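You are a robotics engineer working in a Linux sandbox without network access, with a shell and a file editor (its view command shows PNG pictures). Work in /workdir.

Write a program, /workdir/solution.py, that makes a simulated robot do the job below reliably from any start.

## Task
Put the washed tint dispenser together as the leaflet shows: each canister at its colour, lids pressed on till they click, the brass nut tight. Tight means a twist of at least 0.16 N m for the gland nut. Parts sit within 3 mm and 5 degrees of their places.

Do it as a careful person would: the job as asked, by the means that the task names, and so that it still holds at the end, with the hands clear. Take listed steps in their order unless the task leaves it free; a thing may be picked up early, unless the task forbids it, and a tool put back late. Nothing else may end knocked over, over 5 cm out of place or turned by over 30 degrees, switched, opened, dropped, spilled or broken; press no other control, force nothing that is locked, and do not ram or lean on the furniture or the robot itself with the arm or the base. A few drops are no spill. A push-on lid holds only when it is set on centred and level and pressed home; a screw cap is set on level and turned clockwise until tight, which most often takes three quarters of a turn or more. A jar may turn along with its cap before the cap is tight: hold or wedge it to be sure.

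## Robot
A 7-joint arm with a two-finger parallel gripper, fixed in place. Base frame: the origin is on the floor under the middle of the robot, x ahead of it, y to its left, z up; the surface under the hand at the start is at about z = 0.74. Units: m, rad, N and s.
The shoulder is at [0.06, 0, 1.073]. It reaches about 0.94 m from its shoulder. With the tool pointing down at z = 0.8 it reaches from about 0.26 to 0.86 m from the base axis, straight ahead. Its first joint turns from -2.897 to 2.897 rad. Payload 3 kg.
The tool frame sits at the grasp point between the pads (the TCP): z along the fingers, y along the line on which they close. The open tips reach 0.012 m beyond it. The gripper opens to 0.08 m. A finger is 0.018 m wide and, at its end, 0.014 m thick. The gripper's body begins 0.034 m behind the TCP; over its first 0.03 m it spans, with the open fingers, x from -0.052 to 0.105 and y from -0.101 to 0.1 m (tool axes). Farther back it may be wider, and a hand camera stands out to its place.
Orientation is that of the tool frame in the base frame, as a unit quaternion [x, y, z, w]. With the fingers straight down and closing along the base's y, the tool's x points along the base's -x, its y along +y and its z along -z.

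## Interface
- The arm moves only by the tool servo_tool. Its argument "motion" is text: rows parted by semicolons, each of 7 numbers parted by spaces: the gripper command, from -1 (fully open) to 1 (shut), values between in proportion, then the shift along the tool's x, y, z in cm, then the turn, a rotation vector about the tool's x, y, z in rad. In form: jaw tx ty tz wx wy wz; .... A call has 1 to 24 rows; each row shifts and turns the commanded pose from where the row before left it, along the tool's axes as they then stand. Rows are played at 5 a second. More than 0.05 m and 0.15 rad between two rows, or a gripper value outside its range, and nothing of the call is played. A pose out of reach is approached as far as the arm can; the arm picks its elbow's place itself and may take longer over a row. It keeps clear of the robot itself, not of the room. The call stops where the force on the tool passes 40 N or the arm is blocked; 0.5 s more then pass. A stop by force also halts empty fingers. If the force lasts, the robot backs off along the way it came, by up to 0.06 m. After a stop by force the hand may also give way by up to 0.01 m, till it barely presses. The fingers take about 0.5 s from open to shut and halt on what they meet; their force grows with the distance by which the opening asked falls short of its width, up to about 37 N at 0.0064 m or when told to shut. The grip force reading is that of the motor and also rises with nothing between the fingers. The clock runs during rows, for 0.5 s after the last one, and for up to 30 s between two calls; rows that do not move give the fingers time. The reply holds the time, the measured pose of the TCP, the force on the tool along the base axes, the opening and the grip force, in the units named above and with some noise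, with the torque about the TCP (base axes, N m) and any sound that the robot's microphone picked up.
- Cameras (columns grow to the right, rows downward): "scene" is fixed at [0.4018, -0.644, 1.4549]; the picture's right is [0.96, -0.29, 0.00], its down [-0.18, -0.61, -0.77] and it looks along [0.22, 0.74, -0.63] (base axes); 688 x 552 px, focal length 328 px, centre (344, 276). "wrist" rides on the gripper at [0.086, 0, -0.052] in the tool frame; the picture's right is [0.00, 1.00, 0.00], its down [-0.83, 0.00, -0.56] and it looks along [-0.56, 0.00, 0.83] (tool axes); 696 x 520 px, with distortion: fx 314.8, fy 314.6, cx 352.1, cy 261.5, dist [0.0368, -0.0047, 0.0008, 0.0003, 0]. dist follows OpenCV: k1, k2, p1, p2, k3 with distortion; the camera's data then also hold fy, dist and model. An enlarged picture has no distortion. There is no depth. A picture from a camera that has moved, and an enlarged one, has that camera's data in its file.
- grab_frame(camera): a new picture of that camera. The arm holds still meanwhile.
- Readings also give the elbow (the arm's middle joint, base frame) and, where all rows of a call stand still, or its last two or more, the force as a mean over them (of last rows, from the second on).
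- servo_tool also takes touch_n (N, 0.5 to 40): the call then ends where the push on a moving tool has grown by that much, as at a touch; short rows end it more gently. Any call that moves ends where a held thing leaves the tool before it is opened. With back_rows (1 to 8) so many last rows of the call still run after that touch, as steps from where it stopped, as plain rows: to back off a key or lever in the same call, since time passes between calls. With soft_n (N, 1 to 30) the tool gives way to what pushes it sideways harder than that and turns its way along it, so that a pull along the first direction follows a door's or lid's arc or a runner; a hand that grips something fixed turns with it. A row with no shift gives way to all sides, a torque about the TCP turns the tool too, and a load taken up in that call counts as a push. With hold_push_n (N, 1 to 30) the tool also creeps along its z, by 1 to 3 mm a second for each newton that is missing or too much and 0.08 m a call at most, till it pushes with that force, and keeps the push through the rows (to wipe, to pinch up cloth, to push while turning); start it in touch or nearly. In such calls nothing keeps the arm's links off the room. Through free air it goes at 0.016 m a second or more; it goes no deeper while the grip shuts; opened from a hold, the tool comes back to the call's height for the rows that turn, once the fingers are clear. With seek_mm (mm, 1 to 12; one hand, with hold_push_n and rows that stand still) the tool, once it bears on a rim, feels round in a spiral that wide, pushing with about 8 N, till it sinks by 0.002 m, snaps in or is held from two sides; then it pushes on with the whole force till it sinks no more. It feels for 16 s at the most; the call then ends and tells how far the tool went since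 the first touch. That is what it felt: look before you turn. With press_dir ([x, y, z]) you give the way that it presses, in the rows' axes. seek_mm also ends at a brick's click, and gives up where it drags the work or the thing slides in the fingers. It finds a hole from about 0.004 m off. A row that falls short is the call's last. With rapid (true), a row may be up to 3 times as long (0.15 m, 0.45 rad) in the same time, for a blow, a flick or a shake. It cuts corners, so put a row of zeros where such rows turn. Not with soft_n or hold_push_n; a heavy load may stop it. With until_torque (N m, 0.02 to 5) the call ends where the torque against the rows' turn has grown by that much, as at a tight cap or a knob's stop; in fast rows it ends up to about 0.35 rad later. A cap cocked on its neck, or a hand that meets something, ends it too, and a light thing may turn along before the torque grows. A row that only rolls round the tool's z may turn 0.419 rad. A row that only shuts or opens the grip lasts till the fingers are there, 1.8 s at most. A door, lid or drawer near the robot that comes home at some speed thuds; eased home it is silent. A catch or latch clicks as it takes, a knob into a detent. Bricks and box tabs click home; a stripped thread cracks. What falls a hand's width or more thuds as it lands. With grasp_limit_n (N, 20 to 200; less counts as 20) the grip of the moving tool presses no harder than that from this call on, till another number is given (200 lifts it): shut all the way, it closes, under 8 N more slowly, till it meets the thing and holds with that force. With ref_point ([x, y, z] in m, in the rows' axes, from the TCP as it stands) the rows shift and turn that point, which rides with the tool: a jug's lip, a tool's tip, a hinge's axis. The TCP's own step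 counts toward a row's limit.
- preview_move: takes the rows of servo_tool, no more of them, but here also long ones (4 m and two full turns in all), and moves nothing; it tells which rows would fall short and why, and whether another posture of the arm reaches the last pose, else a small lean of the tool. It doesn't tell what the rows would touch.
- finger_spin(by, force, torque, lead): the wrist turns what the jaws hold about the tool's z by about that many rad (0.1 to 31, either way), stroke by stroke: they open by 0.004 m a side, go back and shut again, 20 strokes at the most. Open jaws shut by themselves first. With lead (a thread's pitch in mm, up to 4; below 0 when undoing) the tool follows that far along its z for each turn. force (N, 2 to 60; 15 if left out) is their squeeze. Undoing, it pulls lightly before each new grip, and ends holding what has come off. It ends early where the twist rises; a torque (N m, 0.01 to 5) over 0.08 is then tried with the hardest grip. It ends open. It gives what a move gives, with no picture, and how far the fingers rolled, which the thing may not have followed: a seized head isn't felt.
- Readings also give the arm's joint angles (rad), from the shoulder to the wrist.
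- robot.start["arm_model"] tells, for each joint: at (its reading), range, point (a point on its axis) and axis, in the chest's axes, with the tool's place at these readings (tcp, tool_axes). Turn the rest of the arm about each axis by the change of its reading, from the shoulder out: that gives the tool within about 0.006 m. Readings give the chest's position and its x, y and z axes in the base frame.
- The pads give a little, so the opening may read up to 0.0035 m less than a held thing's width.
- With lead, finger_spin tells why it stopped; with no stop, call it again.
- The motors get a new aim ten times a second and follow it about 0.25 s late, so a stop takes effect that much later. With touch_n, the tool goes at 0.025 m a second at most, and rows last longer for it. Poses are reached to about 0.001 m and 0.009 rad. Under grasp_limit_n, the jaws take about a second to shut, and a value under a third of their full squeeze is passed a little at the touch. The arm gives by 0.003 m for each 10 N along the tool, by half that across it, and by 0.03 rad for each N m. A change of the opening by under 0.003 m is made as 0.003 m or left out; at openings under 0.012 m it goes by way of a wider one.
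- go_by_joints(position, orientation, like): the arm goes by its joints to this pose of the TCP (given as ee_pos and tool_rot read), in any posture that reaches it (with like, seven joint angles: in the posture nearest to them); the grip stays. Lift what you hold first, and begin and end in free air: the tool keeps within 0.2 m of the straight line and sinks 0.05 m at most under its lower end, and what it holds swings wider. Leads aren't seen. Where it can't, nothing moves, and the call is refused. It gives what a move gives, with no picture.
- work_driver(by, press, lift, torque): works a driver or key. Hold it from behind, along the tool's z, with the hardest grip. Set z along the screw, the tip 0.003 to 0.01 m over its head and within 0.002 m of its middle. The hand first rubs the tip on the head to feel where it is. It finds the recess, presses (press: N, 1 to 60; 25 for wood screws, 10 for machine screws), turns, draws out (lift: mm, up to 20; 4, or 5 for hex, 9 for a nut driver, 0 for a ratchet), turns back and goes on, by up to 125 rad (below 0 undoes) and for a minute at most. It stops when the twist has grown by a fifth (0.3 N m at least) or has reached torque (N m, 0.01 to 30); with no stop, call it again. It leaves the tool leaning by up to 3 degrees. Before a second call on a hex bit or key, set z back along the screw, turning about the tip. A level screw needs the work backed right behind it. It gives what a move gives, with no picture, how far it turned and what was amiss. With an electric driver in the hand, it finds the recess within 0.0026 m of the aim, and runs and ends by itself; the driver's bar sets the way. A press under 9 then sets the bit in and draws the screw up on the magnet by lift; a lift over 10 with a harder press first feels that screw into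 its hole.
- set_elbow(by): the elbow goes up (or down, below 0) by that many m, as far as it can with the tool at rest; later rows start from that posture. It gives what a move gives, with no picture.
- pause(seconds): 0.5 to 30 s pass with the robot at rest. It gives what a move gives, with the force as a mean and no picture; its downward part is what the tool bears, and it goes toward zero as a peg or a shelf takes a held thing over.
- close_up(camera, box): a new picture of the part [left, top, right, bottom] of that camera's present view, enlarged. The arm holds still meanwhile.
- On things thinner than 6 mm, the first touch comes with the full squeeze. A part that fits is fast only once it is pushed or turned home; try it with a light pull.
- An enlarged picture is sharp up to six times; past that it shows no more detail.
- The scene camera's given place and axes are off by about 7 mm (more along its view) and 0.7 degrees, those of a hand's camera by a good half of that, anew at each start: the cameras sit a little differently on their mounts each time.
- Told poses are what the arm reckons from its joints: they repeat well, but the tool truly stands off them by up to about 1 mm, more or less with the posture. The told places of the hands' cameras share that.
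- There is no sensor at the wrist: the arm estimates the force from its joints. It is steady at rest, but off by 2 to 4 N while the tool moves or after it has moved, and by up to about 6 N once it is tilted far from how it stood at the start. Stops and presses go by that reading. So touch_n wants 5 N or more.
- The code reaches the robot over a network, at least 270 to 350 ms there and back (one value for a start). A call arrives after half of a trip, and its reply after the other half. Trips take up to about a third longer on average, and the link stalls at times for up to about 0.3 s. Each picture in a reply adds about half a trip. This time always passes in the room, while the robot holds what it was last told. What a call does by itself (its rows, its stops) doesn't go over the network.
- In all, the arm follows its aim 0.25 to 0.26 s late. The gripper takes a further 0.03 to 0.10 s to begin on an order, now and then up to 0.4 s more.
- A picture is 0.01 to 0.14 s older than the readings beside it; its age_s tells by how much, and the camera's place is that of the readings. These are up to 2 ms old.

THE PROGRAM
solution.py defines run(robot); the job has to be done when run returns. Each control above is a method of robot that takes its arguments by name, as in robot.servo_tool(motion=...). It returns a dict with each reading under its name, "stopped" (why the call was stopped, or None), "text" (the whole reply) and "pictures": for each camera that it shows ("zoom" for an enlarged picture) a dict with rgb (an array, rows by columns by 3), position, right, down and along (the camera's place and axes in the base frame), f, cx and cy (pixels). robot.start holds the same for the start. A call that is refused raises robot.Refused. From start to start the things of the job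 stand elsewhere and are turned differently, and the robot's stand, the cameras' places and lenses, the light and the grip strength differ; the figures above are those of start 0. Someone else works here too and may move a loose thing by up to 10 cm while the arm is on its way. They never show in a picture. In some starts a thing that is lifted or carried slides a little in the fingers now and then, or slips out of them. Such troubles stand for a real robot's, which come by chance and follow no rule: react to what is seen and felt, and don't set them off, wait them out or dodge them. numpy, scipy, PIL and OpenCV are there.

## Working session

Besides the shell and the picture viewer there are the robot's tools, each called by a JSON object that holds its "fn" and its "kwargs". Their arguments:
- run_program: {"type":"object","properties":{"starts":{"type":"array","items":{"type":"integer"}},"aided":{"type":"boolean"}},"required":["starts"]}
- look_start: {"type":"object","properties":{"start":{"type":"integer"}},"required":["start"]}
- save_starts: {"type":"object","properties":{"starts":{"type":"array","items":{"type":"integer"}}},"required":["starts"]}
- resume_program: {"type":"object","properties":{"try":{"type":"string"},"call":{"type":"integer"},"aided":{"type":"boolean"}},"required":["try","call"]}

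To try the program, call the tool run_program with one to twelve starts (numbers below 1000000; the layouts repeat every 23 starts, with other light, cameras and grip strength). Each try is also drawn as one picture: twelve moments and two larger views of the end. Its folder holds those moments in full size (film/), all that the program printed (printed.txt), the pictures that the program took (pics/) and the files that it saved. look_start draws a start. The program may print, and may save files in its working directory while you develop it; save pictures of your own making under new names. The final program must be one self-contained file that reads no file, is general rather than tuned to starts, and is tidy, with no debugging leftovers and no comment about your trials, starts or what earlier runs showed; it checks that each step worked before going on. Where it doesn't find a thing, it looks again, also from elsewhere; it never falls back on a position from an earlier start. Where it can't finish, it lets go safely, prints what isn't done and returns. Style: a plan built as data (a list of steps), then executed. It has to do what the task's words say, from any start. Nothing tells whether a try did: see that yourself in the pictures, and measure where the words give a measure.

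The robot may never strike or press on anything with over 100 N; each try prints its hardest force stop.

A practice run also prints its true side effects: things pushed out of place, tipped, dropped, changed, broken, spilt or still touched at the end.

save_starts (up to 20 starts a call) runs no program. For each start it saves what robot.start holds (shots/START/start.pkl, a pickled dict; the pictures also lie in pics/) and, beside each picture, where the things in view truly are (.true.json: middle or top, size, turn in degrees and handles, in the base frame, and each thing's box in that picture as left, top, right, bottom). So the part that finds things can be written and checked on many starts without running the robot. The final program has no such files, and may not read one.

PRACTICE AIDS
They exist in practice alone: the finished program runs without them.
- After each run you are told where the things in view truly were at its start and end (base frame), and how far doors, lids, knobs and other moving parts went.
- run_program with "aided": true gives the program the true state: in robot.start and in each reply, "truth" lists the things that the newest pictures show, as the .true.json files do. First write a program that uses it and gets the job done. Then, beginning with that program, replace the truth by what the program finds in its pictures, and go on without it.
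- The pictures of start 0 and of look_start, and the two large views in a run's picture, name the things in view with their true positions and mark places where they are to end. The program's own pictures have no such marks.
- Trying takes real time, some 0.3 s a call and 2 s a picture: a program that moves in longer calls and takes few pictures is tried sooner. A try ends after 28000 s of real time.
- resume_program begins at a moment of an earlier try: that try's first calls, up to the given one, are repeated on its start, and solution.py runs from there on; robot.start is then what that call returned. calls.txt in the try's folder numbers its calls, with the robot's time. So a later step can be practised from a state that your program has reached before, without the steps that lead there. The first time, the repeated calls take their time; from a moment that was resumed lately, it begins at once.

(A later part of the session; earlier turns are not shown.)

View /tmp/m.png

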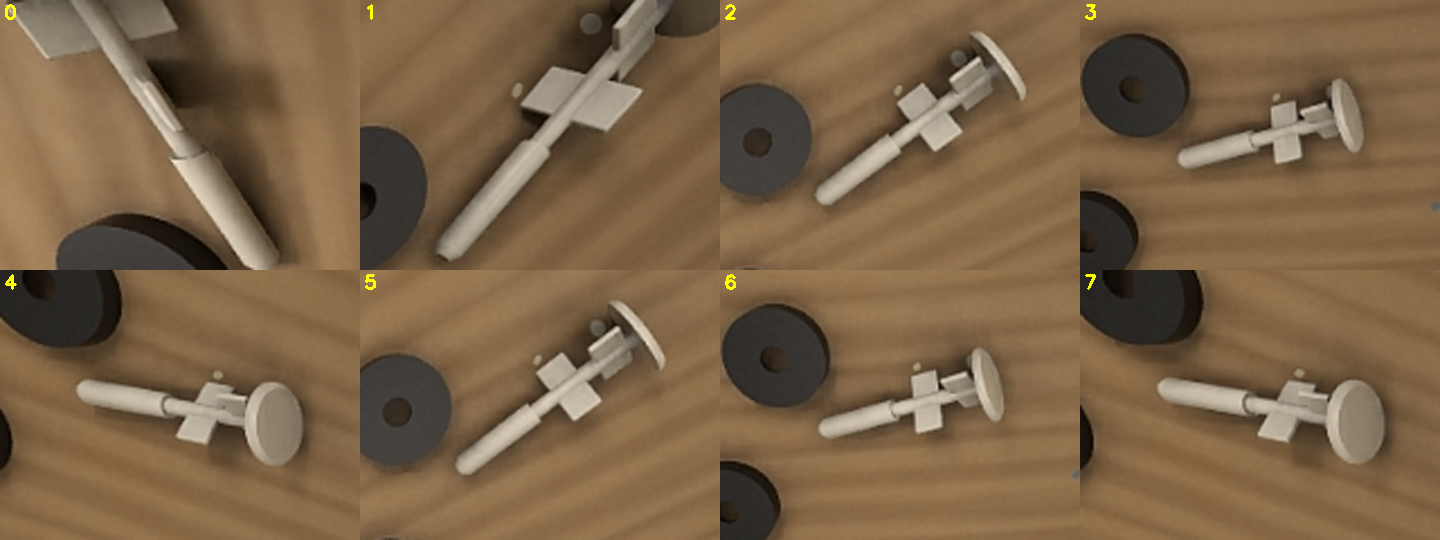

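```bash
cd /workdir && ls && ls src dev && wc -l src/*.py && cat build.sh && cat src/a_base.py src/b_fit.py
```

```text
__pycache__
build.sh
dev
pics
runs
shots
solution.py
src
start0
dev:
ba.py
cal.pkl
cloud10.pkl
cloud13.pkl
cloud16.pkl
cloud2.pkl
cloud3.pkl
cloud6.pkl
e1.py
e2.py
e3.py
e4.py
e5.py
e6.py
e7.py
e8.py
ed.py
hooks.py
lib0.py
m1.py
m2.py
m3.py
mont.py
off.py
r1.py
r2.py
resume.py
rows.pkl
s1.py
s2.py
s3.py
s4.py
s5.py
s6.py
s7.py
show.py
t1.py
t10.py
t11.py
t12.py
t13.py
t14.py
t15.py
t16.py
t17.py
t2.py
t3.py
t3b.py
t4.py
t5.py
t6.py
t7.py
t8.py
t9.py
vis0.py

src:
a_base.py
b_fit.py
c_stereo.py
d_parts.py
e_bench.py
f_job.py
  289 src/a_base.py
  139 src/b_fit.py
   52 src/c_stereo.py
  143 src/d_parts.py
  161 src/e_bench.py
  340 src/f_job.py
 1124 total
#!/bin/sh
cd /workdir
if [ "$1" = final ]; then cat src/*.py | grep -v '^ *note(' > solution.py; else cat src/*.py dev/hooks.py > solution.py; fi
python -m py_compile solution.py && wc -l solution.py
"""Assembles the tint dispenser: canisters, paddles, lids, plunger and gland nut.

All lengths are in metres and all places in the base frame, unless a name says otherwise.
"""
from dataclasses import dataclass, replace
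from itertools import chain

import cv2
import numpy as np
from scipy.optimize import least_squares
from scipy.spatial.transform import Rotation

UP = np.array([0.0, 0.0, 1.0])
TABLE = 0.7405
DECK = TABLE + 0.045
TRAVEL = 1.03


class Trouble(Exception):
    """A step did not come out as it should."""


def heading(angle):
    return np.array([np.cos(angle), np.sin(angle), 0.0])


def wrapped(angle):
    return (angle + np.pi) % (2 * np.pi) - np.pi


def at_height(point, z):
    return np.array([point[0], point[1], z])


def apart(a, b):
    """Horizontal distance."""
    return np.hypot(a[0] - b[0], a[1] - b[1])


# ---------------------------------------------------------------- the arm

SHOULDER = np.array([0.06, 0.0, 1.073])
YAW_RANGE = np.radians([-105, 195])
FULL_OPENING = 0.08
STILL = [[0] * 6] * 2


def attitude(yaw, tilt):
    """Tool axes for fingers that point down, leaning by tilt towards the heading yaw."""
    ahead, left = heading(yaw), heading(yaw + np.pi / 2)
    return np.c_[-np.cos(tilt) * ahead - np.sin(tilt) * UP, left, np.sin(tilt) * ahead - np.cos(tilt) * UP]


def azimuth(point):
    return np.arctan2(point[1], point[0] - SHOULDER[0])


def wrist_of(point, along):
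    """The middle of the last joint, and the wrist centre, which stands off its axis towards the shoulder."""
    flange = point - 0.207 * along
    inward = np.cross(along, np.cross(SHOULDER - flange, along))
    return flange, flange + 0.088 * inward / np.linalg.norm(inward)


def in_reach(point, yaw, tilt, span=0.712):
    flange, wrist = wrist_of(point, attitude(yaw, tilt)[:, 2])
    return (0.27 < np.linalg.norm(wrist - SHOULDER) < span and apart(flange, SHOULDER) > 0.29
            and YAW_RANGE[0] < yaw - azimuth(point) < YAW_RANGE[1])


def drawn_in(point, yaw, tilt):
    """The nearest place in easy reach, on the line from the shoulder's foot through the point."""
    way = heading(azimuth(point))
    for shift in sorted(np.arange(-0.5, 0.3, 0.004), key=abs):
        if in_reach(point + shift * way, yaw, tilt, 0.7):
            return point + shift * way
    raise Trouble('a pose is out of reach')


class Arm:
    """Turns poses into rows, and keeps track of the commanded pose that the rows build on."""

    def __init__(self, robot):
        self.robot = robot
        self.opening, self.heard = FULL_OPENING, ''
        self.read(robot.start)
        self.aim_here()

    def read(self, reply):
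        self.reply = reply
        self.place = np.array(reply['ee_pos'])
        self.axes = Rotation.from_quat(reply['tool_rot']).as_matrix()
        self.width = reply['gripper_width']
        self.heard += str(reply.get('heard', ''))
        return reply

    def aim_here(self):
        self.aim, self.aim_axes = self.place.copy(), self.axes.copy()
        middle = azimuth(self.place) + YAW_RANGE.mean()
        self.yaw = middle + wrapped(np.arctan2(-self.axes[0, 1], self.axes[1, 1]) - middle)
        self.tilt = np.arcsin(-self.axes[2, 0])

    def play(self, rows, **guards):
        """Returns whether the rows ran to their end."""
        jaw = 1 - 2 * self.opening / FULL_OPENING
        for first in range(0, len(rows), 24):
            motion = '; '.join(' '.join(f'{v:.5f}' for v in (jaw, *row)) for row in rows[first:first + 24])
            try:
                reply = self.read(self.robot.servo_tool(motion=motion, **guards))
            except self.robot.Refused as refusal:
                self.aim_here()
                raise Trouble(f'a move was refused: {refusal}') from refusal
            if reply['stopped'] or any(key.startswith('out of reach') for key in reply):
                self.aim_here()
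                if 'left the tool' in str(reply['stopped']):
                    raise Trouble('it slipped out of the fingers')
                return False
        return True

    def rows_to(self, point, yaw, tilt, step, turn=0.13):
        swing = abs(yaw - self.yaw) + abs(tilt - self.tilt)
        count = int(max(np.linalg.norm(point - self.aim) / step, swing / turn)) + 1
        rows, shift = [], (point - self.aim) / count
        for share in np.arange(1, count + 1) / count:
            axes = attitude(self.yaw + share * (yaw - self.yaw), self.tilt + share * (tilt - self.tilt))
            rows.append([*(100 * shift @ self.aim_axes), *Rotation.from_matrix(self.aim_axes.T @ axes).as_rotvec()])
            self.aim_axes = axes
        self.aim, self.yaw, self.tilt = np.array(point), yaw, tilt
        return rows

    def run_through(self, poses, step):
        """Moves through free air, and takes its bearings anew where the commanded pose has crept off the reckoned one."""
        if not self.play([row for pose in poses for row in self.rows_to(*pose, step)]):
            raise Trouble(self.reply['stopped'] or 'a pose is out of reach')
        if np.linalg.norm(self.place - self.aim) > 0.0015 or abs(self.axes - self.aim_axes).max() > 0.012:
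            self.aim_here()

    def move(self, point, yaw=None, tilt=None, step=0.025):
        self.run_through([(point, self.yaw if yaw is None else yaw, self.tilt if tilt is None else tilt)], step)

    def rise(self, z):
        self.move(at_height(self.aim, max(z, self.aim[2])))

    def shift(self, way, step=0.02, **guards):
        """A fine move without turning. Returns whether it ran to its end."""
        return self.play(self.rows_to(self.aim + way, self.yaw, self.tilt, step) + STILL, **guards)

    def right_elbow(self):
        """Brings the elbow back over the line from shoulder to hand, for it wanders sideways on long moves."""
        joints = np.array(self.reply['joint angles'])
        if abs(joints[2]) < 0.35:
            return
        model, goal = self.robot.start['arm_model'], Rotation.from_matrix(self.aim_axes)

        def miss(angles):
            place, axes = np.array(model['tcp']), Rotation.from_matrix(np.transpose(model['tool_axes']))
            for angle, point, axis in zip((angles - model['at'])[::-1], model['point'][::-1], model['axis'][::-1]):
                turn = Rotation.from_rotvec(angle * np.array(axis))
                place, axes = point + turn.apply(place - point), turn * axes
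            return np.r_[place + self.reply['chest position'] - self.aim, (axes * goal.inv()).as_rotvec(), angles[2]]

        seed = [azimuth(self.aim), joints[1], 0, joints[3], 0, joints[5], azimuth(self.aim) - self.yaw]
        try:
            self.read(self.robot.go_by_joints(position=self.aim.tolist(), orientation=goal.as_quat().tolist(),
                                              like=least_squares(miss, seed).x.tolist()))
        except self.robot.Refused:
            self.read(self.robot.set_elbow(by=0.3))

    def travel(self, point, yaw, tilt, step=0.045):
        """A long move, kept within easy reach, with the elbow seen to on the way."""
        start, goal = np.r_[self.aim, self.yaw, self.tilt], np.r_[point, yaw, tilt]
        count = int(max(np.abs(goal - start)[3:].sum() / 0.12, np.linalg.norm(point - self.aim) / 0.04)) + 1
        for leg in np.array_split(np.linspace(start, goal, count + 1)[1:], count // 14 + 1):
            self.run_through([(drawn_in(pose[:3], *pose[3:]), *pose[3:]) for pose in leg], step)
            self.right_elbow()

    def sink(self, depth, step):
        """Goes straight down, and stops at a touch. Returns whether it got there."""
        return self.shift(-depth * UP, step, touch_n=6)

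    def push(self, force, twist=0.0, **guards):
        """Presses straight down with a force, meanwhile turning about the vertical, and eases off again."""
        rows = (self.rows_to(self.aim, self.yaw + twist, self.tilt, 1, 0.08) if twist else STILL) + STILL
        if self.play(rows, hold_push_n=force, press_dir=(-UP @ self.aim_axes).tolist(), **guards):
            self.shift(0.0003 * force * UP)
            self.aim_here()

    def grip(self, opening):
        self.opening = opening
        self.play(STILL)
        return self.width


# ---------------------------------------------------------------- pictures

CAMERA_PLACE = np.array([0.086, 0.0, -0.052])
CAMERA_SIGHT = np.array([-0.562, 0.0, 0.827])
CELL = 0.0015


class View:
    """A picture of the hand's camera, with the tool's pose and the jaws' width at that time."""

    def __init__(self, reply, mount):
        picture = reply['pictures']['wrist']
        self.image = np.sqrt(cv2.GaussianBlur(picture['rgb'].astype(np.float32), (0, 0), 0.8) + 8)
        left, _, right = np.linalg.svd(np.c_[picture['right'], picture['down'], picture['along']])
        self.told_axes, self.told_eye = left @ right, np.array(picture['position'])
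        self.focal = np.array([picture['f'], picture.get('fy', picture['f'])])
        self.centre = np.array([picture['cx'], picture['cy']]) - 0.5
        self.size = np.array(self.image.shape[1::-1])
        self.distortion = picture.get('dist', [0] * 5)
        self.tool, self.tool_axes = np.array(reply['ee_pos']), Rotation.from_quat(reply['tool_rot']).as_matrix()
        self.width, self.held = reply['gripper_width'], []
        self.remount(mount)

    def remount(self, mount):
        """Sets how the camera sits off its told pose: a shift and a turn in its own axes."""
        self.eye = self.told_eye + self.told_axes @ mount[:3]
        self.axes = self.told_axes @ Rotation.from_rotvec(mount[3:]).as_matrix()

    def project(self, points):
        local = (points - self.eye) @ self.axes
        depth = np.maximum(local[..., 2], 1e-3)
        x, y = np.clip(local[..., 0] / depth, -2, 2), np.clip(local[..., 1] / depth, -2, 2)
        k1, k2, p1, p2, k3 = self.distortion
        rr = x * x + y * y
        gain = 1 + rr * (k1 + rr * (k2 + rr * k3))
        bent = [x * gain + 2 * p1 * x * y + p2 * (rr + 2 * x * x), y * gain + p1 * (rr + 2 * y * y) + 2 * p2 * x * y]
        return np.stack(bent, -1) * self.focal + self.centre

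    def sample(self, pixels):
        pixels = pixels.astype(np.float32)
        return cv2.remap(self.image, pixels[..., 0], pixels[..., 1], cv2.INTER_LINEAR, borderMode=cv2.BORDER_REPLICATE)

    def tint(self, points):
        """Red and blue against green on a plain face, as logarithms."""
        red, green, blue = np.log(np.median(self.sample(self.project(np.array([points])))[0], 0) ** 2 - 5)
        return np.array([red - green, blue - green])

    def inside(self, pixels):
        return ((pixels > 2) & (pixels < self.size - 3)).all(-1)


def grid(middle, half, z):
    steps = np.arange(-half, half, CELL)
    x, y = np.meshgrid(middle[0] + steps, middle[1] + steps, indexing='ij')
    return np.stack([x, y, np.full_like(x, z)], -1)


def ring_kernel(radius, width=0.7):
    half = int(radius / CELL + 3 * width) + 1
    x, y = np.mgrid[-half:half + 1, -half:half + 1]
    weight = np.exp(-0.5 * ((np.hypot(x, y) - radius / CELL) / width) ** 2)
    return weight / weight.sum(), np.exp(2j * np.arctan2(y, x))


def roundness(view, points, radii):
    """For each point of a level grid, how well edges trace circles of these radii round it (1 at best)."""
    pixels = view.project(points)
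    flat = view.sample(pixels)
    slope = (cv2.Scharr(flat, -1, 0, 1) + 1j * cv2.Scharr(flat, -1, 1, 0)) / 32
    grain = (slope ** 2).sum(2) / ((abs(slope) ** 2).sum(2) + 0.15 ** 2) * view.inside(pixels)
    score = 0
    for radius in radii:
        weight, direction = ring_kernel(radius)
        score = score + sum(cv2.filter2D(part(grain).copy(), -1, weight * part(direction)) for part in (np.real, np.imag))
    return score / len(radii), flat


HUES = {'red': (0.82, -0.41, -0.41), 'yellow': (0.49, 0.32, -0.81), 'blue': (-0.61, -0.16, 0.77)}
RING_ALONG = {'red': 0.075, 'yellow': 0.0, 'blue': -0.075}


def spot_dispenser(view, middle, half):
    """The best row of three coloured rings in a view: score (3 at best), middle ring's place, heading."""
    points = grid(middle, half, 0.8)
    score, flat = roundness(view, points, (0.0256, 0.030))
    tone = np.log(flat)
    contrast = cv2.filter2D(tone, -1, ring_kernel(0.028)[0]) - cv2.filter2D(tone, -1, ring_kernel(0.008, 3)[0])
    rings = {colour: cv2.dilate(score.clip(0, 1) * (contrast @ hue / 0.2).clip(0, 1), np.ones((3, 3)))
             for colour, hue in HUES.items()}
    found = []
    for angle in np.radians(np.arange(0, 360, 2)):
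        total = sum(np.roll(rings[colour], np.rint(-along / CELL * heading(angle)[:2]).astype(int), (0, 1))
                    for colour, along in RING_ALONG.items())
        cell = np.unravel_index(total.argmax(), total.shape)
        found.append((total[cell], points[cell], angle))
    return max(found, key=lambda entry: entry[0])


# ---------------------------------------------------------------- fitting round things to pictures

@dataclass(frozen=True)
class Shape:
    """A round thing on its foot: stacked drums (radius, bottom, top) and further circles (radius, height)."""
    drums: tuple
    circles: tuple = ()


def behind_drum(points, eye, radius, bottom, top):
    ray = eye - points
    ends = (np.array([[bottom + 2e-4], [top - 2e-4]]) - points[:, 2]) / (ray[:, 2] + 1e-9)
    enter, leave = ends.min(0).clip(0, 1), ends.max(0).clip(0, 1)
    nearest = (-(points * ray)[:, :2].sum(1) / (ray[:, :2] ** 2).sum(1)).clip(enter, leave)
    return (enter < leave) & (np.linalg.norm((points + nearest[:, None] * ray)[:, :2], axis=1) < radius - 1e-4)


def behind_fingers(view, points):
    eye, hidden = (view.eye - view.tool) @ view.tool_axes, False
    ray = (points - view.tool) @ view.tool_axes - eye + 1e-9
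    for side in (-1, 1):
        for half, thick, front, back in ((0.0105, 0.017, 0.014, -0.012), (0.013, 0.03, -0.008, -0.06)):
            box = np.array([[-half, side * (view.width / 2 - 0.001), back], [half, side * (view.width / 2 + thick), front]])
            ends = (box[:, None] - eye) / ray
            hidden = hidden | (ends.min(0).max(1) < np.minimum(ends.max(0).min(1), 1))
    return hidden


def outline(view, shape, foot, axes, others=()):
    """Points and tangents of the edges that a view should show of a shape, in the shape's own frame."""
    eye = (view.eye - foot) @ axes
    points, tangents = [], []
    for radius, z in {*shape.circles, *((radius, z) for radius, *ends in shape.drums for z in ends)}:
        turn = np.exp(2j * np.pi * np.linspace(0, 1, int(np.clip(3500 * radius, 16, 80)), endpoint=False))
        points.append(np.c_[radius * turn.real, radius * turn.imag, np.full(len(turn), z)])
        tangents.append(np.c_[-turn.imag, turn.real, np.zeros(len(turn))])
    for radius, bottom, top in shape.drums:
        heights = np.arange(bottom + 0.002, top - 0.001, 0.002)
        if np.hypot(*eye[:2]) > 1.5 * radius:
            for side in (-1, 1):
                angle = np.arctan2(eye[1], eye[0]) + side * np.arccos(radius / np.hypot(*eye[:2]))
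                points.append(radius * heading(angle) + np.outer(heights, UP))
                tangents.append(np.tile(UP, (len(heights), 1)))
    points, tangents = np.vstack(points), np.vstack(tangents)
    placed = foot + points @ axes.T
    shown = view.inside(view.project(placed)) & ~behind_fingers(view, placed)
    for other, other_foot, other_axes in ((shape, foot, axes), *view.held, *others):
        for drum in other.drums:
            shown &= ~behind_drum((placed - other_foot) @ other_axes, (view.eye - other_foot) @ other_axes, *drum)
    return points[shown], tangents[shown]


def find_edges(view, points, tangents, reach):
    """The strongest edge across each outline point: its pixel, its normal in metres per pixel, its weight."""
    pixels = view.project(points)
    along = view.project(points + 1e-4 * tangents) - pixels
    along /= np.linalg.norm(along, axis=1, keepdims=True) + 1e-12
    across = along[:, ::-1] * [1, -1]
    scale = view.focal[0] / ((points - view.eye) @ view.axes[:, 2])
    span = max(1.5, round(2 * reach * np.median(scale)) / 2)
    steps = np.arange(-span - 1, span + 1.1, 0.5)
    lines = pixels[:, None] + steps[:, None] * across[:, None]
    profile = sum(view.sample(lines + shift * along[:, None]) ** 2 for shift in (-1.5, 0, 1.5)) / 3
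    slope = np.linalg.norm((profile[:, 2:] - profile[:, :-2]) / np.sqrt(4 * profile.mean(1, keepdims=True)), axis=2)
    peaks = (slope[:, 1:-1] >= slope[:, 2:]) & (slope[:, 1:-1] >= slope[:, :-2])
    best = (slope[:, 1:-1] * peaks * np.exp(-(steps[2:-2] / span) ** 2)).argmax(1)
    before, peak, after = (slope[np.arange(len(best)), best + k] for k in range(3))
    offset = steps[best + 2] + (0.25 * (before - after) / np.minimum(before - 2 * peak + after, -1e-6)).clip(-0.5, 0.5)
    weight = ((peak - 0.08) / 0.3).clip(0, 1) * peaks.any(1)
    return pixels + offset[:, None] * across, across / scale[:, None], weight


def fit(views, model, guess, spread, reaches=(0.002, 0.001, 0.0006), others=()):
    """Adjusts the numbers of model(numbers, view) -> [(shape, foot, axes)] to the edges in the views.

    The spread tells how far each number may be from its guess. Also returns the share of the outline that was met.
    """
    guess, stiffness = np.array(guess, float), np.asarray(spread, float) ** -2.0
    numbers, share = guess.copy(), 0.0
    for reach in reaches:
        seen = []
        for view in views:
            for index, (shape, foot, axes) in enumerate(model(numbers, view)):
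                points, tangents = outline(view, shape, foot, axes, others)
                if len(points) > 8:
                    seen.append((view, index, points, *find_edges(view, foot + points @ axes.T, tangents @ axes.T, reach)))
        if not seen:
            return guess, 0.0

        def misses(trial):
            poses = {view: model(trial, view) for view in views}
            return np.concatenate([((view.project(poses[view][index][1] + points @ poses[view][index][2].T) - edge) * normal).sum(1)
                                   for view, index, points, edge, normal, _ in seen])

        weights = np.concatenate([entry[-1] for entry in seen])
        pixel = np.concatenate([np.linalg.norm(entry[-2], axis=1) for entry in seen])
        miss = misses(numbers)
        slopes = np.stack([(misses(numbers + step) - miss) / 1e-5 for step in 1e-5 * np.eye(len(numbers))], 1)
        for _ in range(5):
            trust = weights / (1 + (miss / np.maximum(reach / 4, pixel / 3)) ** 2) / (pixel ** 2 + 0.0004 ** 2)
            change = np.linalg.solve(slopes.T @ (trust[:, None] * slopes) + np.diag(stiffness),
                                     slopes.T @ (trust * miss) + stiffness * (numbers - guess))
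            numbers, miss = numbers - change, miss - slopes @ change
        share = np.sum(np.sqrt(weights) * (abs(miss) < np.maximum(0.0004, 0.6 * pixel))) / max(len(miss), 30)
    return numbers, share


EYE = np.eye(3)
RING_HEIGHT = 0.0135
RING = Shape((), ((0.030, RING_HEIGHT), (0.0256, RING_HEIGHT), (0.005, 0.0)))
BARREL = Shape(((0.0135, 0.04, 0.07),), ((0.0097, 0.07),))
BARREL_ALONG = -0.150


def calibrate(views, centre, angle):
    """Finds the dispenser's place and heading together with the way the camera sits on the hand."""
    def model(numbers, view):
        view.remount(numbers[4:])
        row = [(RING, along) for along in RING_ALONG.values()] + [(BARREL, BARREL_ALONG)]
        return [(shape, numbers[:3] + along * heading(numbers[3]), EYE) for shape, along in row]

    def ring_pixels(view, middle, way):
        return view.project(middle + np.outer(list(RING_ALONG.values()), heading(way)))

    def misses(numbers):
        pulls = [(numbers - guess) / spread]
        for view, pixels in sightings:
            view.remount(numbers[4:])
            pulls.append((ring_pixels(view, numbers[:3] + RING_HEIGHT * UP, numbers[3]) - pixels).ravel() / 1.5)
        return np.concatenate(pulls)

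    guess = np.array([*centre[:2], DECK, angle, *np.zeros(6)])
    spread = np.array([0.02, 0.02, 0.0007, 0.05, 0.004, 0.004, 0.008, 0.01, 0.01, 0.01])
    spots = [(view, *spot_dispenser(view, centre, 0.16)) for view in views]
    sightings = [(view, ring_pixels(view, middle, way)) for view, score, middle, way in spots if score > 1.5]
    rough = least_squares(misses, guess, x_scale=spread, loss='soft_l1').x
    return fit(views, model, rough, spread, (0.002, 0.002, 0.0015, 0.001, 0.0006))
```

```bash
cd /workdir && cat src/c_stereo.py src/d_parts.py
```

```text
# ---------------------------------------------------------------- whatever else stands on the table

def fine_detail(view, columns):
    """The view's fine contrast, evened out and free of distortion, with a fourth layer that is 0 on fingers and known columns."""
    unknown = np.ones(view.size[::-1], np.float32)
    for middle, radius, top in columns:
        rims = [at_height(middle, z) + (radius + 0.004) * heading(angle) for z in (TABLE, top + 0.004) for angle in np.arange(0, 6, 0.5)]
        cv2.fillConvexPoly(unknown, cv2.convexHull(np.int32(view.project(np.array(rims)))), 0)
    detail = view.image - cv2.GaussianBlur(view.image, (0, 0), 4)
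    detail /= np.sqrt(cv2.GaussianBlur((detail ** 2).sum(2), (0, 0), 4) + 0.12 ** 2)[..., None]
    lens = np.array([[view.focal[0], 0, view.centre[0]], [0, view.focal[1], view.centre[1]], [0, 0, 1]])
    rays = np.dstack([*np.meshgrid(*map(np.arange, view.size)), np.ones(view.size[::-1])]) @ np.linalg.inv(lens).T
    far = view.eye + rays @ view.axes.T
    pixels = view.project(far).astype(np.float32)
    valid = view.inside(pixels) & ~behind_fingers(view, far.reshape(-1, 3)).reshape(far.shape[:2]) & (far[..., 2] < view.eye[2] - 0.35)
    layers = cv2.remap(np.dstack([detail * unknown[..., None], unknown]), pixels, None, cv2.INTER_LINEAR)
    return layers * valid[..., None], lens @ view.axes.T


def relief(views, columns, corner, cells, cell):
    """A height map by plane sweeping: places where the views' fine contrast agrees, and best so along their rays."""
    details = [fine_detail(view, columns) for view in views]
    levels, agreement = np.arange(TABLE, 0.96, 0.003), []
    bests = [np.zeros(view.size[::-1] // 2, np.float32) for view in views]
    for z in levels:
        planes = [to_pixel @ np.c_[[0, cell, 0], [cell, 0, 0], at_height(corner, z) - view.eye]
                  for view, (_, to_pixel) in zip(views, details)]
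        total, power = 0, 0
        for (layers, _), plane in zip(details, planes):
            flat = cv2.warpPerspective(layers, plane, (cells, cells), flags=cv2.INTER_LINEAR | cv2.WARP_INVERSE_MAP)
            total, power = total + flat, power + flat * flat
        count, power = total[..., 3], power[..., :3].sum(2)
        shared = cv2.blur((total[..., :3] ** 2).sum(2) - power, (5, 5))
        agreement.append(shared / cv2.blur((np.maximum(count, 9) - 1) * (power + 0.5), (5, 5)))
        favoured = agreement[-1] * (1.7 if z == TABLE else 1)
        for best, plane in zip(bests, planes):
            np.maximum(best, cv2.warpPerspective(favoured, np.diag([0.5, 0.5, 1]) @ plane, best.shape[::-1]), out=best)
    agreement = np.array(agreement)
    level, i, j = np.nonzero(agreement > 0.3)
    points, score = np.c_[corner[0] + cell * i, corner[1] + cell * j, levels[level]], agreement[level, i, j]
    wins, sights = 0, 0
    for view, (layers, to_pixel), best in zip(views, details, bests):
        rays = (points - view.eye) @ to_pixel.T
        column, row = (rays[:, :2] / np.maximum(rays[:, 2:], 1e-3)).clip(0, view.size - 1).astype(int).T
        valid = layers[row, column, 3]
        wins, sights = wins + valid * (score > 0.9 * best[row // 2, column // 2]), sights + valid
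    heights = np.zeros((cells, cells), np.float32)
    sure = wins >= np.maximum(5, 0.7 * sights)
    np.maximum.at(heights, (i[sure], j[sure]), points[sure, 2])
    return heights


# ---------------------------------------------------------------- the parts

@dataclass(frozen=True)
class Kind:
    name: str
    shape: Shape
    grips: tuple    # heights of the grasp point over the foot, the best first
    width: float    # width at the grasp point
    mark: tuple     # a level face that shows from above: height over the table, radii, radius of its plain colour
    tint: tuple     # that face's red and blue against the deck's grey, and how far off they may be
    proof: float    # share of its outline that a picture has to show
    guide: Shape    # what it goes into or onto, standing on the deck
    mouth: float    # height of its foot over the deck where it begins to go in or on
    rim: float      # that height where it meets the rim of its guide
    rest: float     # that height when it is in place
    stand: Shape = None

    @property
    def height(self):
        return max(z for *_, z in self.shape.drums + self.shape.circles)

    @property
    def floor(self):
        """Height of its foot before it is taken."""
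        return TABLE + (0.005 if self.stand else 0.0)


CANISTER = Shape(((0.025, 0.0, 0.075),), ((0.022, 0.075),))
PADDLE = Shape(((0.021, 0.0, 0.003), (0.004, 0.046, 0.060), (0.0061, 0.060, 0.104)), ((0.0038, 0.108),))
LID = Shape(((0.0285, 0.0, 0.013),), ((0.0077, 0.013),))
PLUNGER = Shape(((0.009, 0.0, 0.014), (0.006, 0.014, 0.108)), ((0.004, 0.112),))
HOLDER = Shape(((0.024, 0.0, 0.030),), ((0.0106, 0.030),))
NUT = Shape(((0.0178, 0.0, 0.014),), ((0.007, 0.014),))
CANISTER_TINTS = {'red': (0.9, -0.17, 0.45), 'yellow': (0.17, -1.0, 0.55), 'blue': (-0.13, 0.5, 0.35)}
KINDS = {kind.name: kind for kind in (
    *(Kind(f'{colour} canister', CANISTER, grips=(0.062, 0.070), width=0.050, mark=(0.075, (0.025, 0.022), 0.0235),
           tint=tint, proof=0.4, guide=RING, mouth=0.014, rim=0.014, rest=0.0) for colour, tint in CANISTER_TINTS.items()),
    Kind('paddle', PADDLE, grips=(0.092, 0.101), width=0.0122, mark=(0.003, (0.021,), 0.015),
         tint=(0.03, -0.04, 0.12), proof=0.5, guide=CANISTER, mouth=0.075, rim=0.075, rest=0.005),
    Kind('lid', LID, grips=(0.016, 0.018), width=0.0565, mark=(0.013, (0.0285, 0.0077), 0.018),
         tint=(0.01, 0.02, 0.14), proof=0.6, guide=CANISTER, mouth=0.113, rim=0.075, rest=0.067),
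    Kind('plunger', PLUNGER, grips=(0.096, 0.104), width=0.012, mark=(0.030, (0.024, 0.0106), 0.017),
         tint=(0.19, -0.31, 0.16), proof=0.55, guide=BARREL, mouth=0.070, rim=0.070, rest=0.0, stand=HOLDER),
    Kind('nut', NUT, grips=(0.0165, 0.018), width=0.035, mark=(0.014, (0.0178, 0.007), 0.0125),
         tint=(0.27, -1.15, 0.5), proof=0.55, guide=BARREL, mouth=0.112, rim=0.070, rest=0.066))}


@dataclass(eq=False)
class Part:
    kind: Kind
    foot: np.ndarray
    seat: str = None
    doubt: int = 0

    def pieces(self):
        stand = [(self.kind.stand, at_height(self.foot, TABLE), EYE)] if self.kind.stand and not self.seat else []
        return [(self.kind.shape, self.foot, EYE), *stand]

    def columns(self):
        """Upright columns (middle, radius, top) that hold it all."""
        blades = [(self.foot, 0.019, self.foot[2] + 0.046)] if self.kind.shape is PADDLE else []
        tip = (self.foot, 0.005, self.foot[2] + self.kind.height)
        return [*blades, tip, *((foot, radius, foot[2] + top) for shape, foot, _ in self.pieces() for radius, _, top in shape.drums)]


@dataclass
class Hold:
    """How a part sits in the fingers."""
    kind: Kind
    offset: np.ndarray    # from the grasp point to the part's foot: ahead, to the left and up when the part is upright
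    tilt: float           # the tool's tilt at which the part is upright

    def pose(self, tool, tool_axes):
        axes = tool_axes @ attitude(0, self.tilt).T
        return self.kind.shape, tool + axes @ self.offset, axes

    def refitted(self, view, reaches=(0.002, 0.001, 0.0006)):
        """The hold as a view shows it, and the share of the outline that was met."""
        def hold(numbers):
            return Hold(self.kind, numbers[:3], numbers[3])

        numbers, share = fit([view], lambda numbers, _: [hold(numbers).pose(view.tool, view.tool_axes)],
                             [*self.offset, self.tilt], (0.002, 0.001, 0.002, 0.02), reaches)
        return hold(numbers), share

    def at_depth(self, depth):
        """The same hold with the foot moved along the camera's line of sight, along which one picture tells least."""
        sight = self.offset - attitude(0, self.tilt) @ CAMERA_PLACE
        return replace(self, offset=self.offset + sight * (depth - self.offset[2]) / sight[2])


# ---------------------------------------------------------------- room for the hand

MAP_CELL = 0.002
MAP_CELLS = 560
MARGINS = np.arange(9) * MAP_CELL


def box_skin(low, high, spacing=0.005):
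    """Points on the faces of a box."""
    axes = [np.linspace(a, b, int(abs(b - a) / spacing) + 2) for a, b in zip(low, high)]
    points = np.stack(np.meshgrid(*axes), -1).reshape(-1, 3)
    return points[((points == low) | (points == high)).any(1)]


def hand_points(opening):
    """The skin of the hand and its camera in the tool frame."""
    boxes = [((-0.019, -0.098, -0.04), (0.019, 0.098, -0.0345)), ((-0.052, -0.017, -0.08), (-0.029, 0.017, -0.045)),
             ((0.086, -0.016, -0.06), (0.102, 0.016, -0.049)), ((0.07, -0.016, -0.08), (0.11, 0.016, -0.061), 0.008),
             ((-0.022, -0.104, -0.09), (0.022, 0.104, -0.046), 0.012)]
    for side in (-1, 1):
        boxes += [((-0.009, side * opening / 2, 0.0), (0.009, side * (opening / 2 + 0.015), 0.012)),
                  ((-0.0105, side * opening / 2, -0.016), (0.0105, side * (opening / 2 + 0.020), -0.008)),
                  ((-0.0105, side * opening / 2, -0.026), (0.0105, side * (opening / 2 + 0.026), -0.018))]
    neck = [0.05 * heading(angle) - back * UP for back in (0.1, 0.13, 0.16) for angle in np.arange(0, 2 * np.pi, 0.2)]
    return np.vstack([*(box_skin(*box) for box in boxes), neck])


WRIST_BALL = np.array([0.07 * (np.sin(low) * heading(angle) - np.cos(low) * UP)
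                       for low in (0.15, 0.4, 0.7, 1.0, 1.3) for angle in np.arange(0, 2 * np.pi, 0.25)])


class Room:
    """A height map that tells how much room the hand has."""

    def __init__(self, heights, corner):
        self.corner = corner
        self.grown = np.dstack([cv2.dilate(heights, cv2.getStructuringElement(cv2.MORPH_ELLIPSE, (2 * k + 1,) * 2))
                                for k in range(len(MARGINS))])

    def gap(self, skin, point, yaw, tilt):
        """The least gap between hand and anything else at a pose, up to the widest margin; below 0 if out of the question."""
        if not in_reach(point, yaw, tilt):
            return -1.0
        axes = attitude(yaw, tilt)
        points = np.vstack([point + skin @ axes.T, wrist_of(point, axes[:, 2])[1] + WRIST_BALL])
        if points[:, 2].min() < TABLE + 0.002:
            return -1.0
        i, j = np.rint((points[:, :2] - self.corner) / MAP_CELL).astype(int).clip(0, MAP_CELLS - 1).T
        near = points[:, 2] < self.grown[i, j, -1] + MARGINS[-1]
        return np.hypot(MARGINS, (points[near, 2:] - self.grown[i[near], j[near]]).clip(0)).min(initial=MARGINS[-1])
```

```bash
cd /workdir && cat src/e_bench.py
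```

```text
# ---------------------------------------------------------------- what is known of the table

SEATS = {**RING_ALONG, 'barrel': BARREL_ALONG}
DECK_ALONG, DECK_HALF_WIDTH = (-0.182, 0.108), 0.04
SPOUT_END = 0.063
CLOSE_VIEWS = ((-1.2, 0.0, 0.96), (0.0, 0.35, 0.97), (0.0, -0.35, 0.97), (1.2, 0.0, 0.96))    # turn, tilt, height
SURVEY = ([(along, 0.27, 0.0, -0.2) for along in np.linspace(-0.25, 0.3, 4)]                    # along, out, turn, tilt
          + [(along, 0.09, 0.0, -0.1) for along in np.linspace(0.36, -0.3, 7)]
          + [(along, -0.03, np.pi, -0.45) for along in np.linspace(-0.28, 0.38, 6)])


class Bench:
    """The dispenser, the parts and the other things on the table, as the hand's camera finds them."""

    def __init__(self, arm):
        self.arm, self.mount = arm, np.zeros(6)
        self.parts, self.fixed = [], []
        self.origin = self.angle = self.grey = self.corner = self.clutter = None

    def spot(self, along, out=0.0, z=DECK):
        """A place by its distance along the row of rings and out in front of it."""
        return at_height(self.origin + along * heading(self.angle) + out * heading(self.angle + np.pi / 2), z)

    def along_and_out(self, point):
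        return (point - self.origin) @ heading(self.angle), (point - self.origin) @ heading(self.angle + np.pi / 2)

    def look(self):
        readings = self.arm.read(self.arm.robot.pause(seconds=0.5))
        return View({**readings, **self.arm.robot.grab_frame(camera='wrist')}, self.mount)

    def look_from(self, point, turn, tilt):
        self.arm.travel(point, azimuth(point) + turn, tilt)
        return self.look()

    def look_at(self, point, turn, tilt, z):
        yaw = azimuth(point) + turn
        eye, sight = attitude(yaw, tilt) @ CAMERA_PLACE, attitude(yaw, tilt) @ CAMERA_SIGHT
        self.arm.travel(point - eye + sight * (z + eye[2] - point[2]) / sight[2], yaw, tilt)
        return self.look()

    def find_dispenser(self):
        for way in (None, 0.0, 0.7, -0.7, 1.3, -1.3):
            view = View(self.arm.robot.start, self.mount) if way is None else self.look_from(0.42 * heading(way) + 1.12 * UP, 0, 0)
            _, centre, _ = spot_dispenser(view, (0.55, 0.1), 0.6)
            view = self.look_at(centre, 0, -0.1, 1.06)
            score, self.origin, self.angle = spot_dispenser(view, centre, 0.2)
            if score > 2:
                return view
        raise Trouble('the dispenser was not found')

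    def survey(self):
        """Finds the dispenser, calibrates the camera on it, and maps the parts and whatever else stands about."""
        views = [self.find_dispenser()]
        views += [self.look_at(self.spot(-0.04), *pose) for pose in CLOSE_VIEWS]
        self.arm.travel(at_height(self.arm.aim, TRAVEL), self.arm.yaw, self.arm.tilt)
        views += [self.look_from(self.spot(along, out, 1.07), turn, tilt) for along, out, turn, tilt in SURVEY]
        self.digest(views)

    def digest(self, views):
        for _ in range(2):
            numbers, share = calibrate(views, self.origin, self.angle)
            self.origin, self.angle, self.mount = numbers[:3], numbers[3], numbers[4:]
            for view in views:
                view.remount(self.mount)
        if share < 0.4:
            raise Trouble('the dispenser does not look as it should')
        plain = [self.spot(along, out) for along in (-0.125, -0.115) for out in (-0.025, -0.01, 0.01, 0.025)]
        self.grey = np.median([view.tint(plain) for view in views[:5]], 0)
        self.fixed = [(self.spot(along), 0.030, DECK + RING_HEIGHT) for along in RING_ALONG.values()]
        self.fixed += [(self.spot(BARREL_ALONG, out), 0.0045, DECK + 0.035) for out in np.linspace(0.015, SPOUT_END, 17)]
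        self.fixed += [(self.spot(BARREL_ALONG), 0.0135, DECK + 0.07)]
        sighted = {(part.kind, *part.foot.round(2)): part for view in views for part in self.notice(view)}
        columns = [*self.fixed, *(column for part in sighted.values() for column in part.columns())]
        self.corner = self.origin[:2] - MAP_CELL * MAP_CELLS / 2
        heights = relief(views, columns, self.corner, MAP_CELLS, MAP_CELL)
        heights[(heights < TABLE + 0.008) | (heights < cv2.dilate(self.height_map(self.fixed), np.ones((7, 7))) + 0.02)] = 0
        heights = cv2.dilate(heights, np.ones((3, 3)))
        _, patch, sizes, _ = cv2.connectedComponentsWithStats(np.uint8(heights > 0))
        self.clutter = cv2.dilate(heights * (sizes[patch, cv2.CC_STAT_AREA] > 30), np.ones((3, 3)))

    def height_map(self, columns):
        """The deck and these columns as heights over the table's plan."""
        def cell(point):
            return tuple(np.int32(np.rint(16 * (point[:2] - self.corner) / MAP_CELL))[::-1])

        heights = np.zeros((MAP_CELLS, MAP_CELLS), np.float32)
        corners = [self.spot(along, side * DECK_HALF_WIDTH) for along, side in zip(np.repeat(DECK_ALONG, 2), (-1, 1, 1, -1))]
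        cv2.fillPoly(heights, [np.array([cell(corner) for corner in corners])], DECK, shift=4)
        for middle, radius, top in sorted(columns, key=lambda column: column[2]):
            cv2.circle(heights, cell(middle), int(16 * radius / MAP_CELL), float(top), -1, shift=4)
        return heights

    def room(self, without, seat=None):
        """The room for a hand that handles a part; at a seat, what stands in that seat is left out."""
        columns = [*self.fixed, *(column for part in self.parts if part is not without for column in part.columns())]
        heights = self.height_map([column for column in columns if seat is None or apart(column[0], seat) > 0.008])
        return Room(np.maximum(heights, self.clutter), self.corner)

    def way_out(self, part):
        """The level shift that takes a part out from under the spout."""
        along, out = self.along_and_out(part.foot)
        away = part.foot - self.spot(BARREL_ALONG, min(out, SPOUT_END) - 0.002, part.foot[2])
        lack = max(radius for radius, *_ in part.kind.shape.drums) + 0.011 - np.linalg.norm(away)
        return away / np.linalg.norm(away) * max(lack, 0) * (out > 0)

    def screens(self, spot):
        """The known things that may hide one that stands at a spot."""
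        return [piece for part in self.parts if 0.02 < apart(part.foot, spot) < 0.15 for piece in part.pieces()]

    def locate(self, views, kind, near, reaches=(0.002, 0.001, 0.0006)):
        """The place of a loose part near a point, and the share of its outline that was met."""
        numbers, share = fit(views, lambda numbers, _: Part(kind, at_height(numbers, kind.floor)).pieces(),
                             near[:2], (0.003, 0.003), reaches, self.screens(near))
        return at_height(numbers, kind.floor), share

    def seen_at(self, part, view):
        """Where a view shows a part on its seat, at whatever height, or None."""
        around = [(Shape(((radius, 0, top - DECK),)), middle, EYE) for middle, radius, top in self.fixed if apart(middle, part.foot) < 0.008]
        others = [*self.screens(part.foot), *around, (part.kind.guide, at_height(part.foot, DECK), EYE)]
        fits = [fit([view], lambda foot, _: [(part.kind.shape, foot, EYE)], part.foot + rise * UP, (0.002, 0.002, 0.003), others=others)
                for rise in (0, -0.003, 0.003, -0.006, 0.006)]
        foot, share = max(fits, key=lambda entry: entry[1] - 10 * abs(entry[0][2] - part.foot[2]))
        note('sits', share, foot - part.foot)
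        return foot if share > 0.5 and apart(foot, part.foot) < 0.003 else None

    def sightings(self, part):
        """Where a part shows on its seat from one side after another."""
        return (self.seen_at(part, self.look_at(part.foot, turn, tilt, z)) for turn, tilt, z in CLOSE_VIEWS)

    def notice(self, view):
        """Brings the list of loose parts up to date with a view. Returns the parts that it shows."""
        for part in self.parts:
            shown = outline(view, part.kind.shape, part.foot, EYE, self.screens(part.foot))[0]
            part.doubt += not part.seat and len(shown) > 60 and apart(part.foot, view.eye) < 0.16
        middle, maps, found = view.eye + 0.2 * view.axes[:, 2], {}, []
        for kind in KINDS.values():
            z, radii, plain = kind.mark
            points = grid(middle, 0.24, TABLE + z)
            score = maps[kind.mark] = maps[kind.mark] if kind.mark in maps else roundness(view, points, radii)[0]
            for near in points[(score > 0.3) & (score == cv2.dilate(score, np.ones((15, 15))))]:
                along, out = self.along_and_out(near)
                if DECK_ALONG[0] < along < DECK_ALONG[1] and abs(out) < DECK_HALF_WIDTH:
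                    continue
                tint = view.tint([near + plain * heading(angle) for angle in np.arange(0, 2 * np.pi, 0.25)]) - self.grey
                if apart(tint, kind.tint) < kind.tint[2]:
                    foot, share = self.locate([view], kind, near)
                    if share > kind.proof:
                        found.append((share, Part(kind, foot)))
        for _, part in sorted(found, key=lambda entry: entry[0]):
            self.parts = [other for other in self.parts if other.seat or apart(other.foot, part.foot) > 0.03] + [part]
        self.parts = [part for part in self.parts if part.doubt < 2]
        return [part for _, part in found if part in self.parts]

    def search(self, kind):
        """Goes over the table again till a loose part of this kind shows."""
        for along, out, turn, tilt in SURVEY:
            if any(part.kind is kind for part in self.notice(self.look_from(self.spot(along, out, 1.07), turn, tilt))):
                return
        raise Trouble('it was not found')
```

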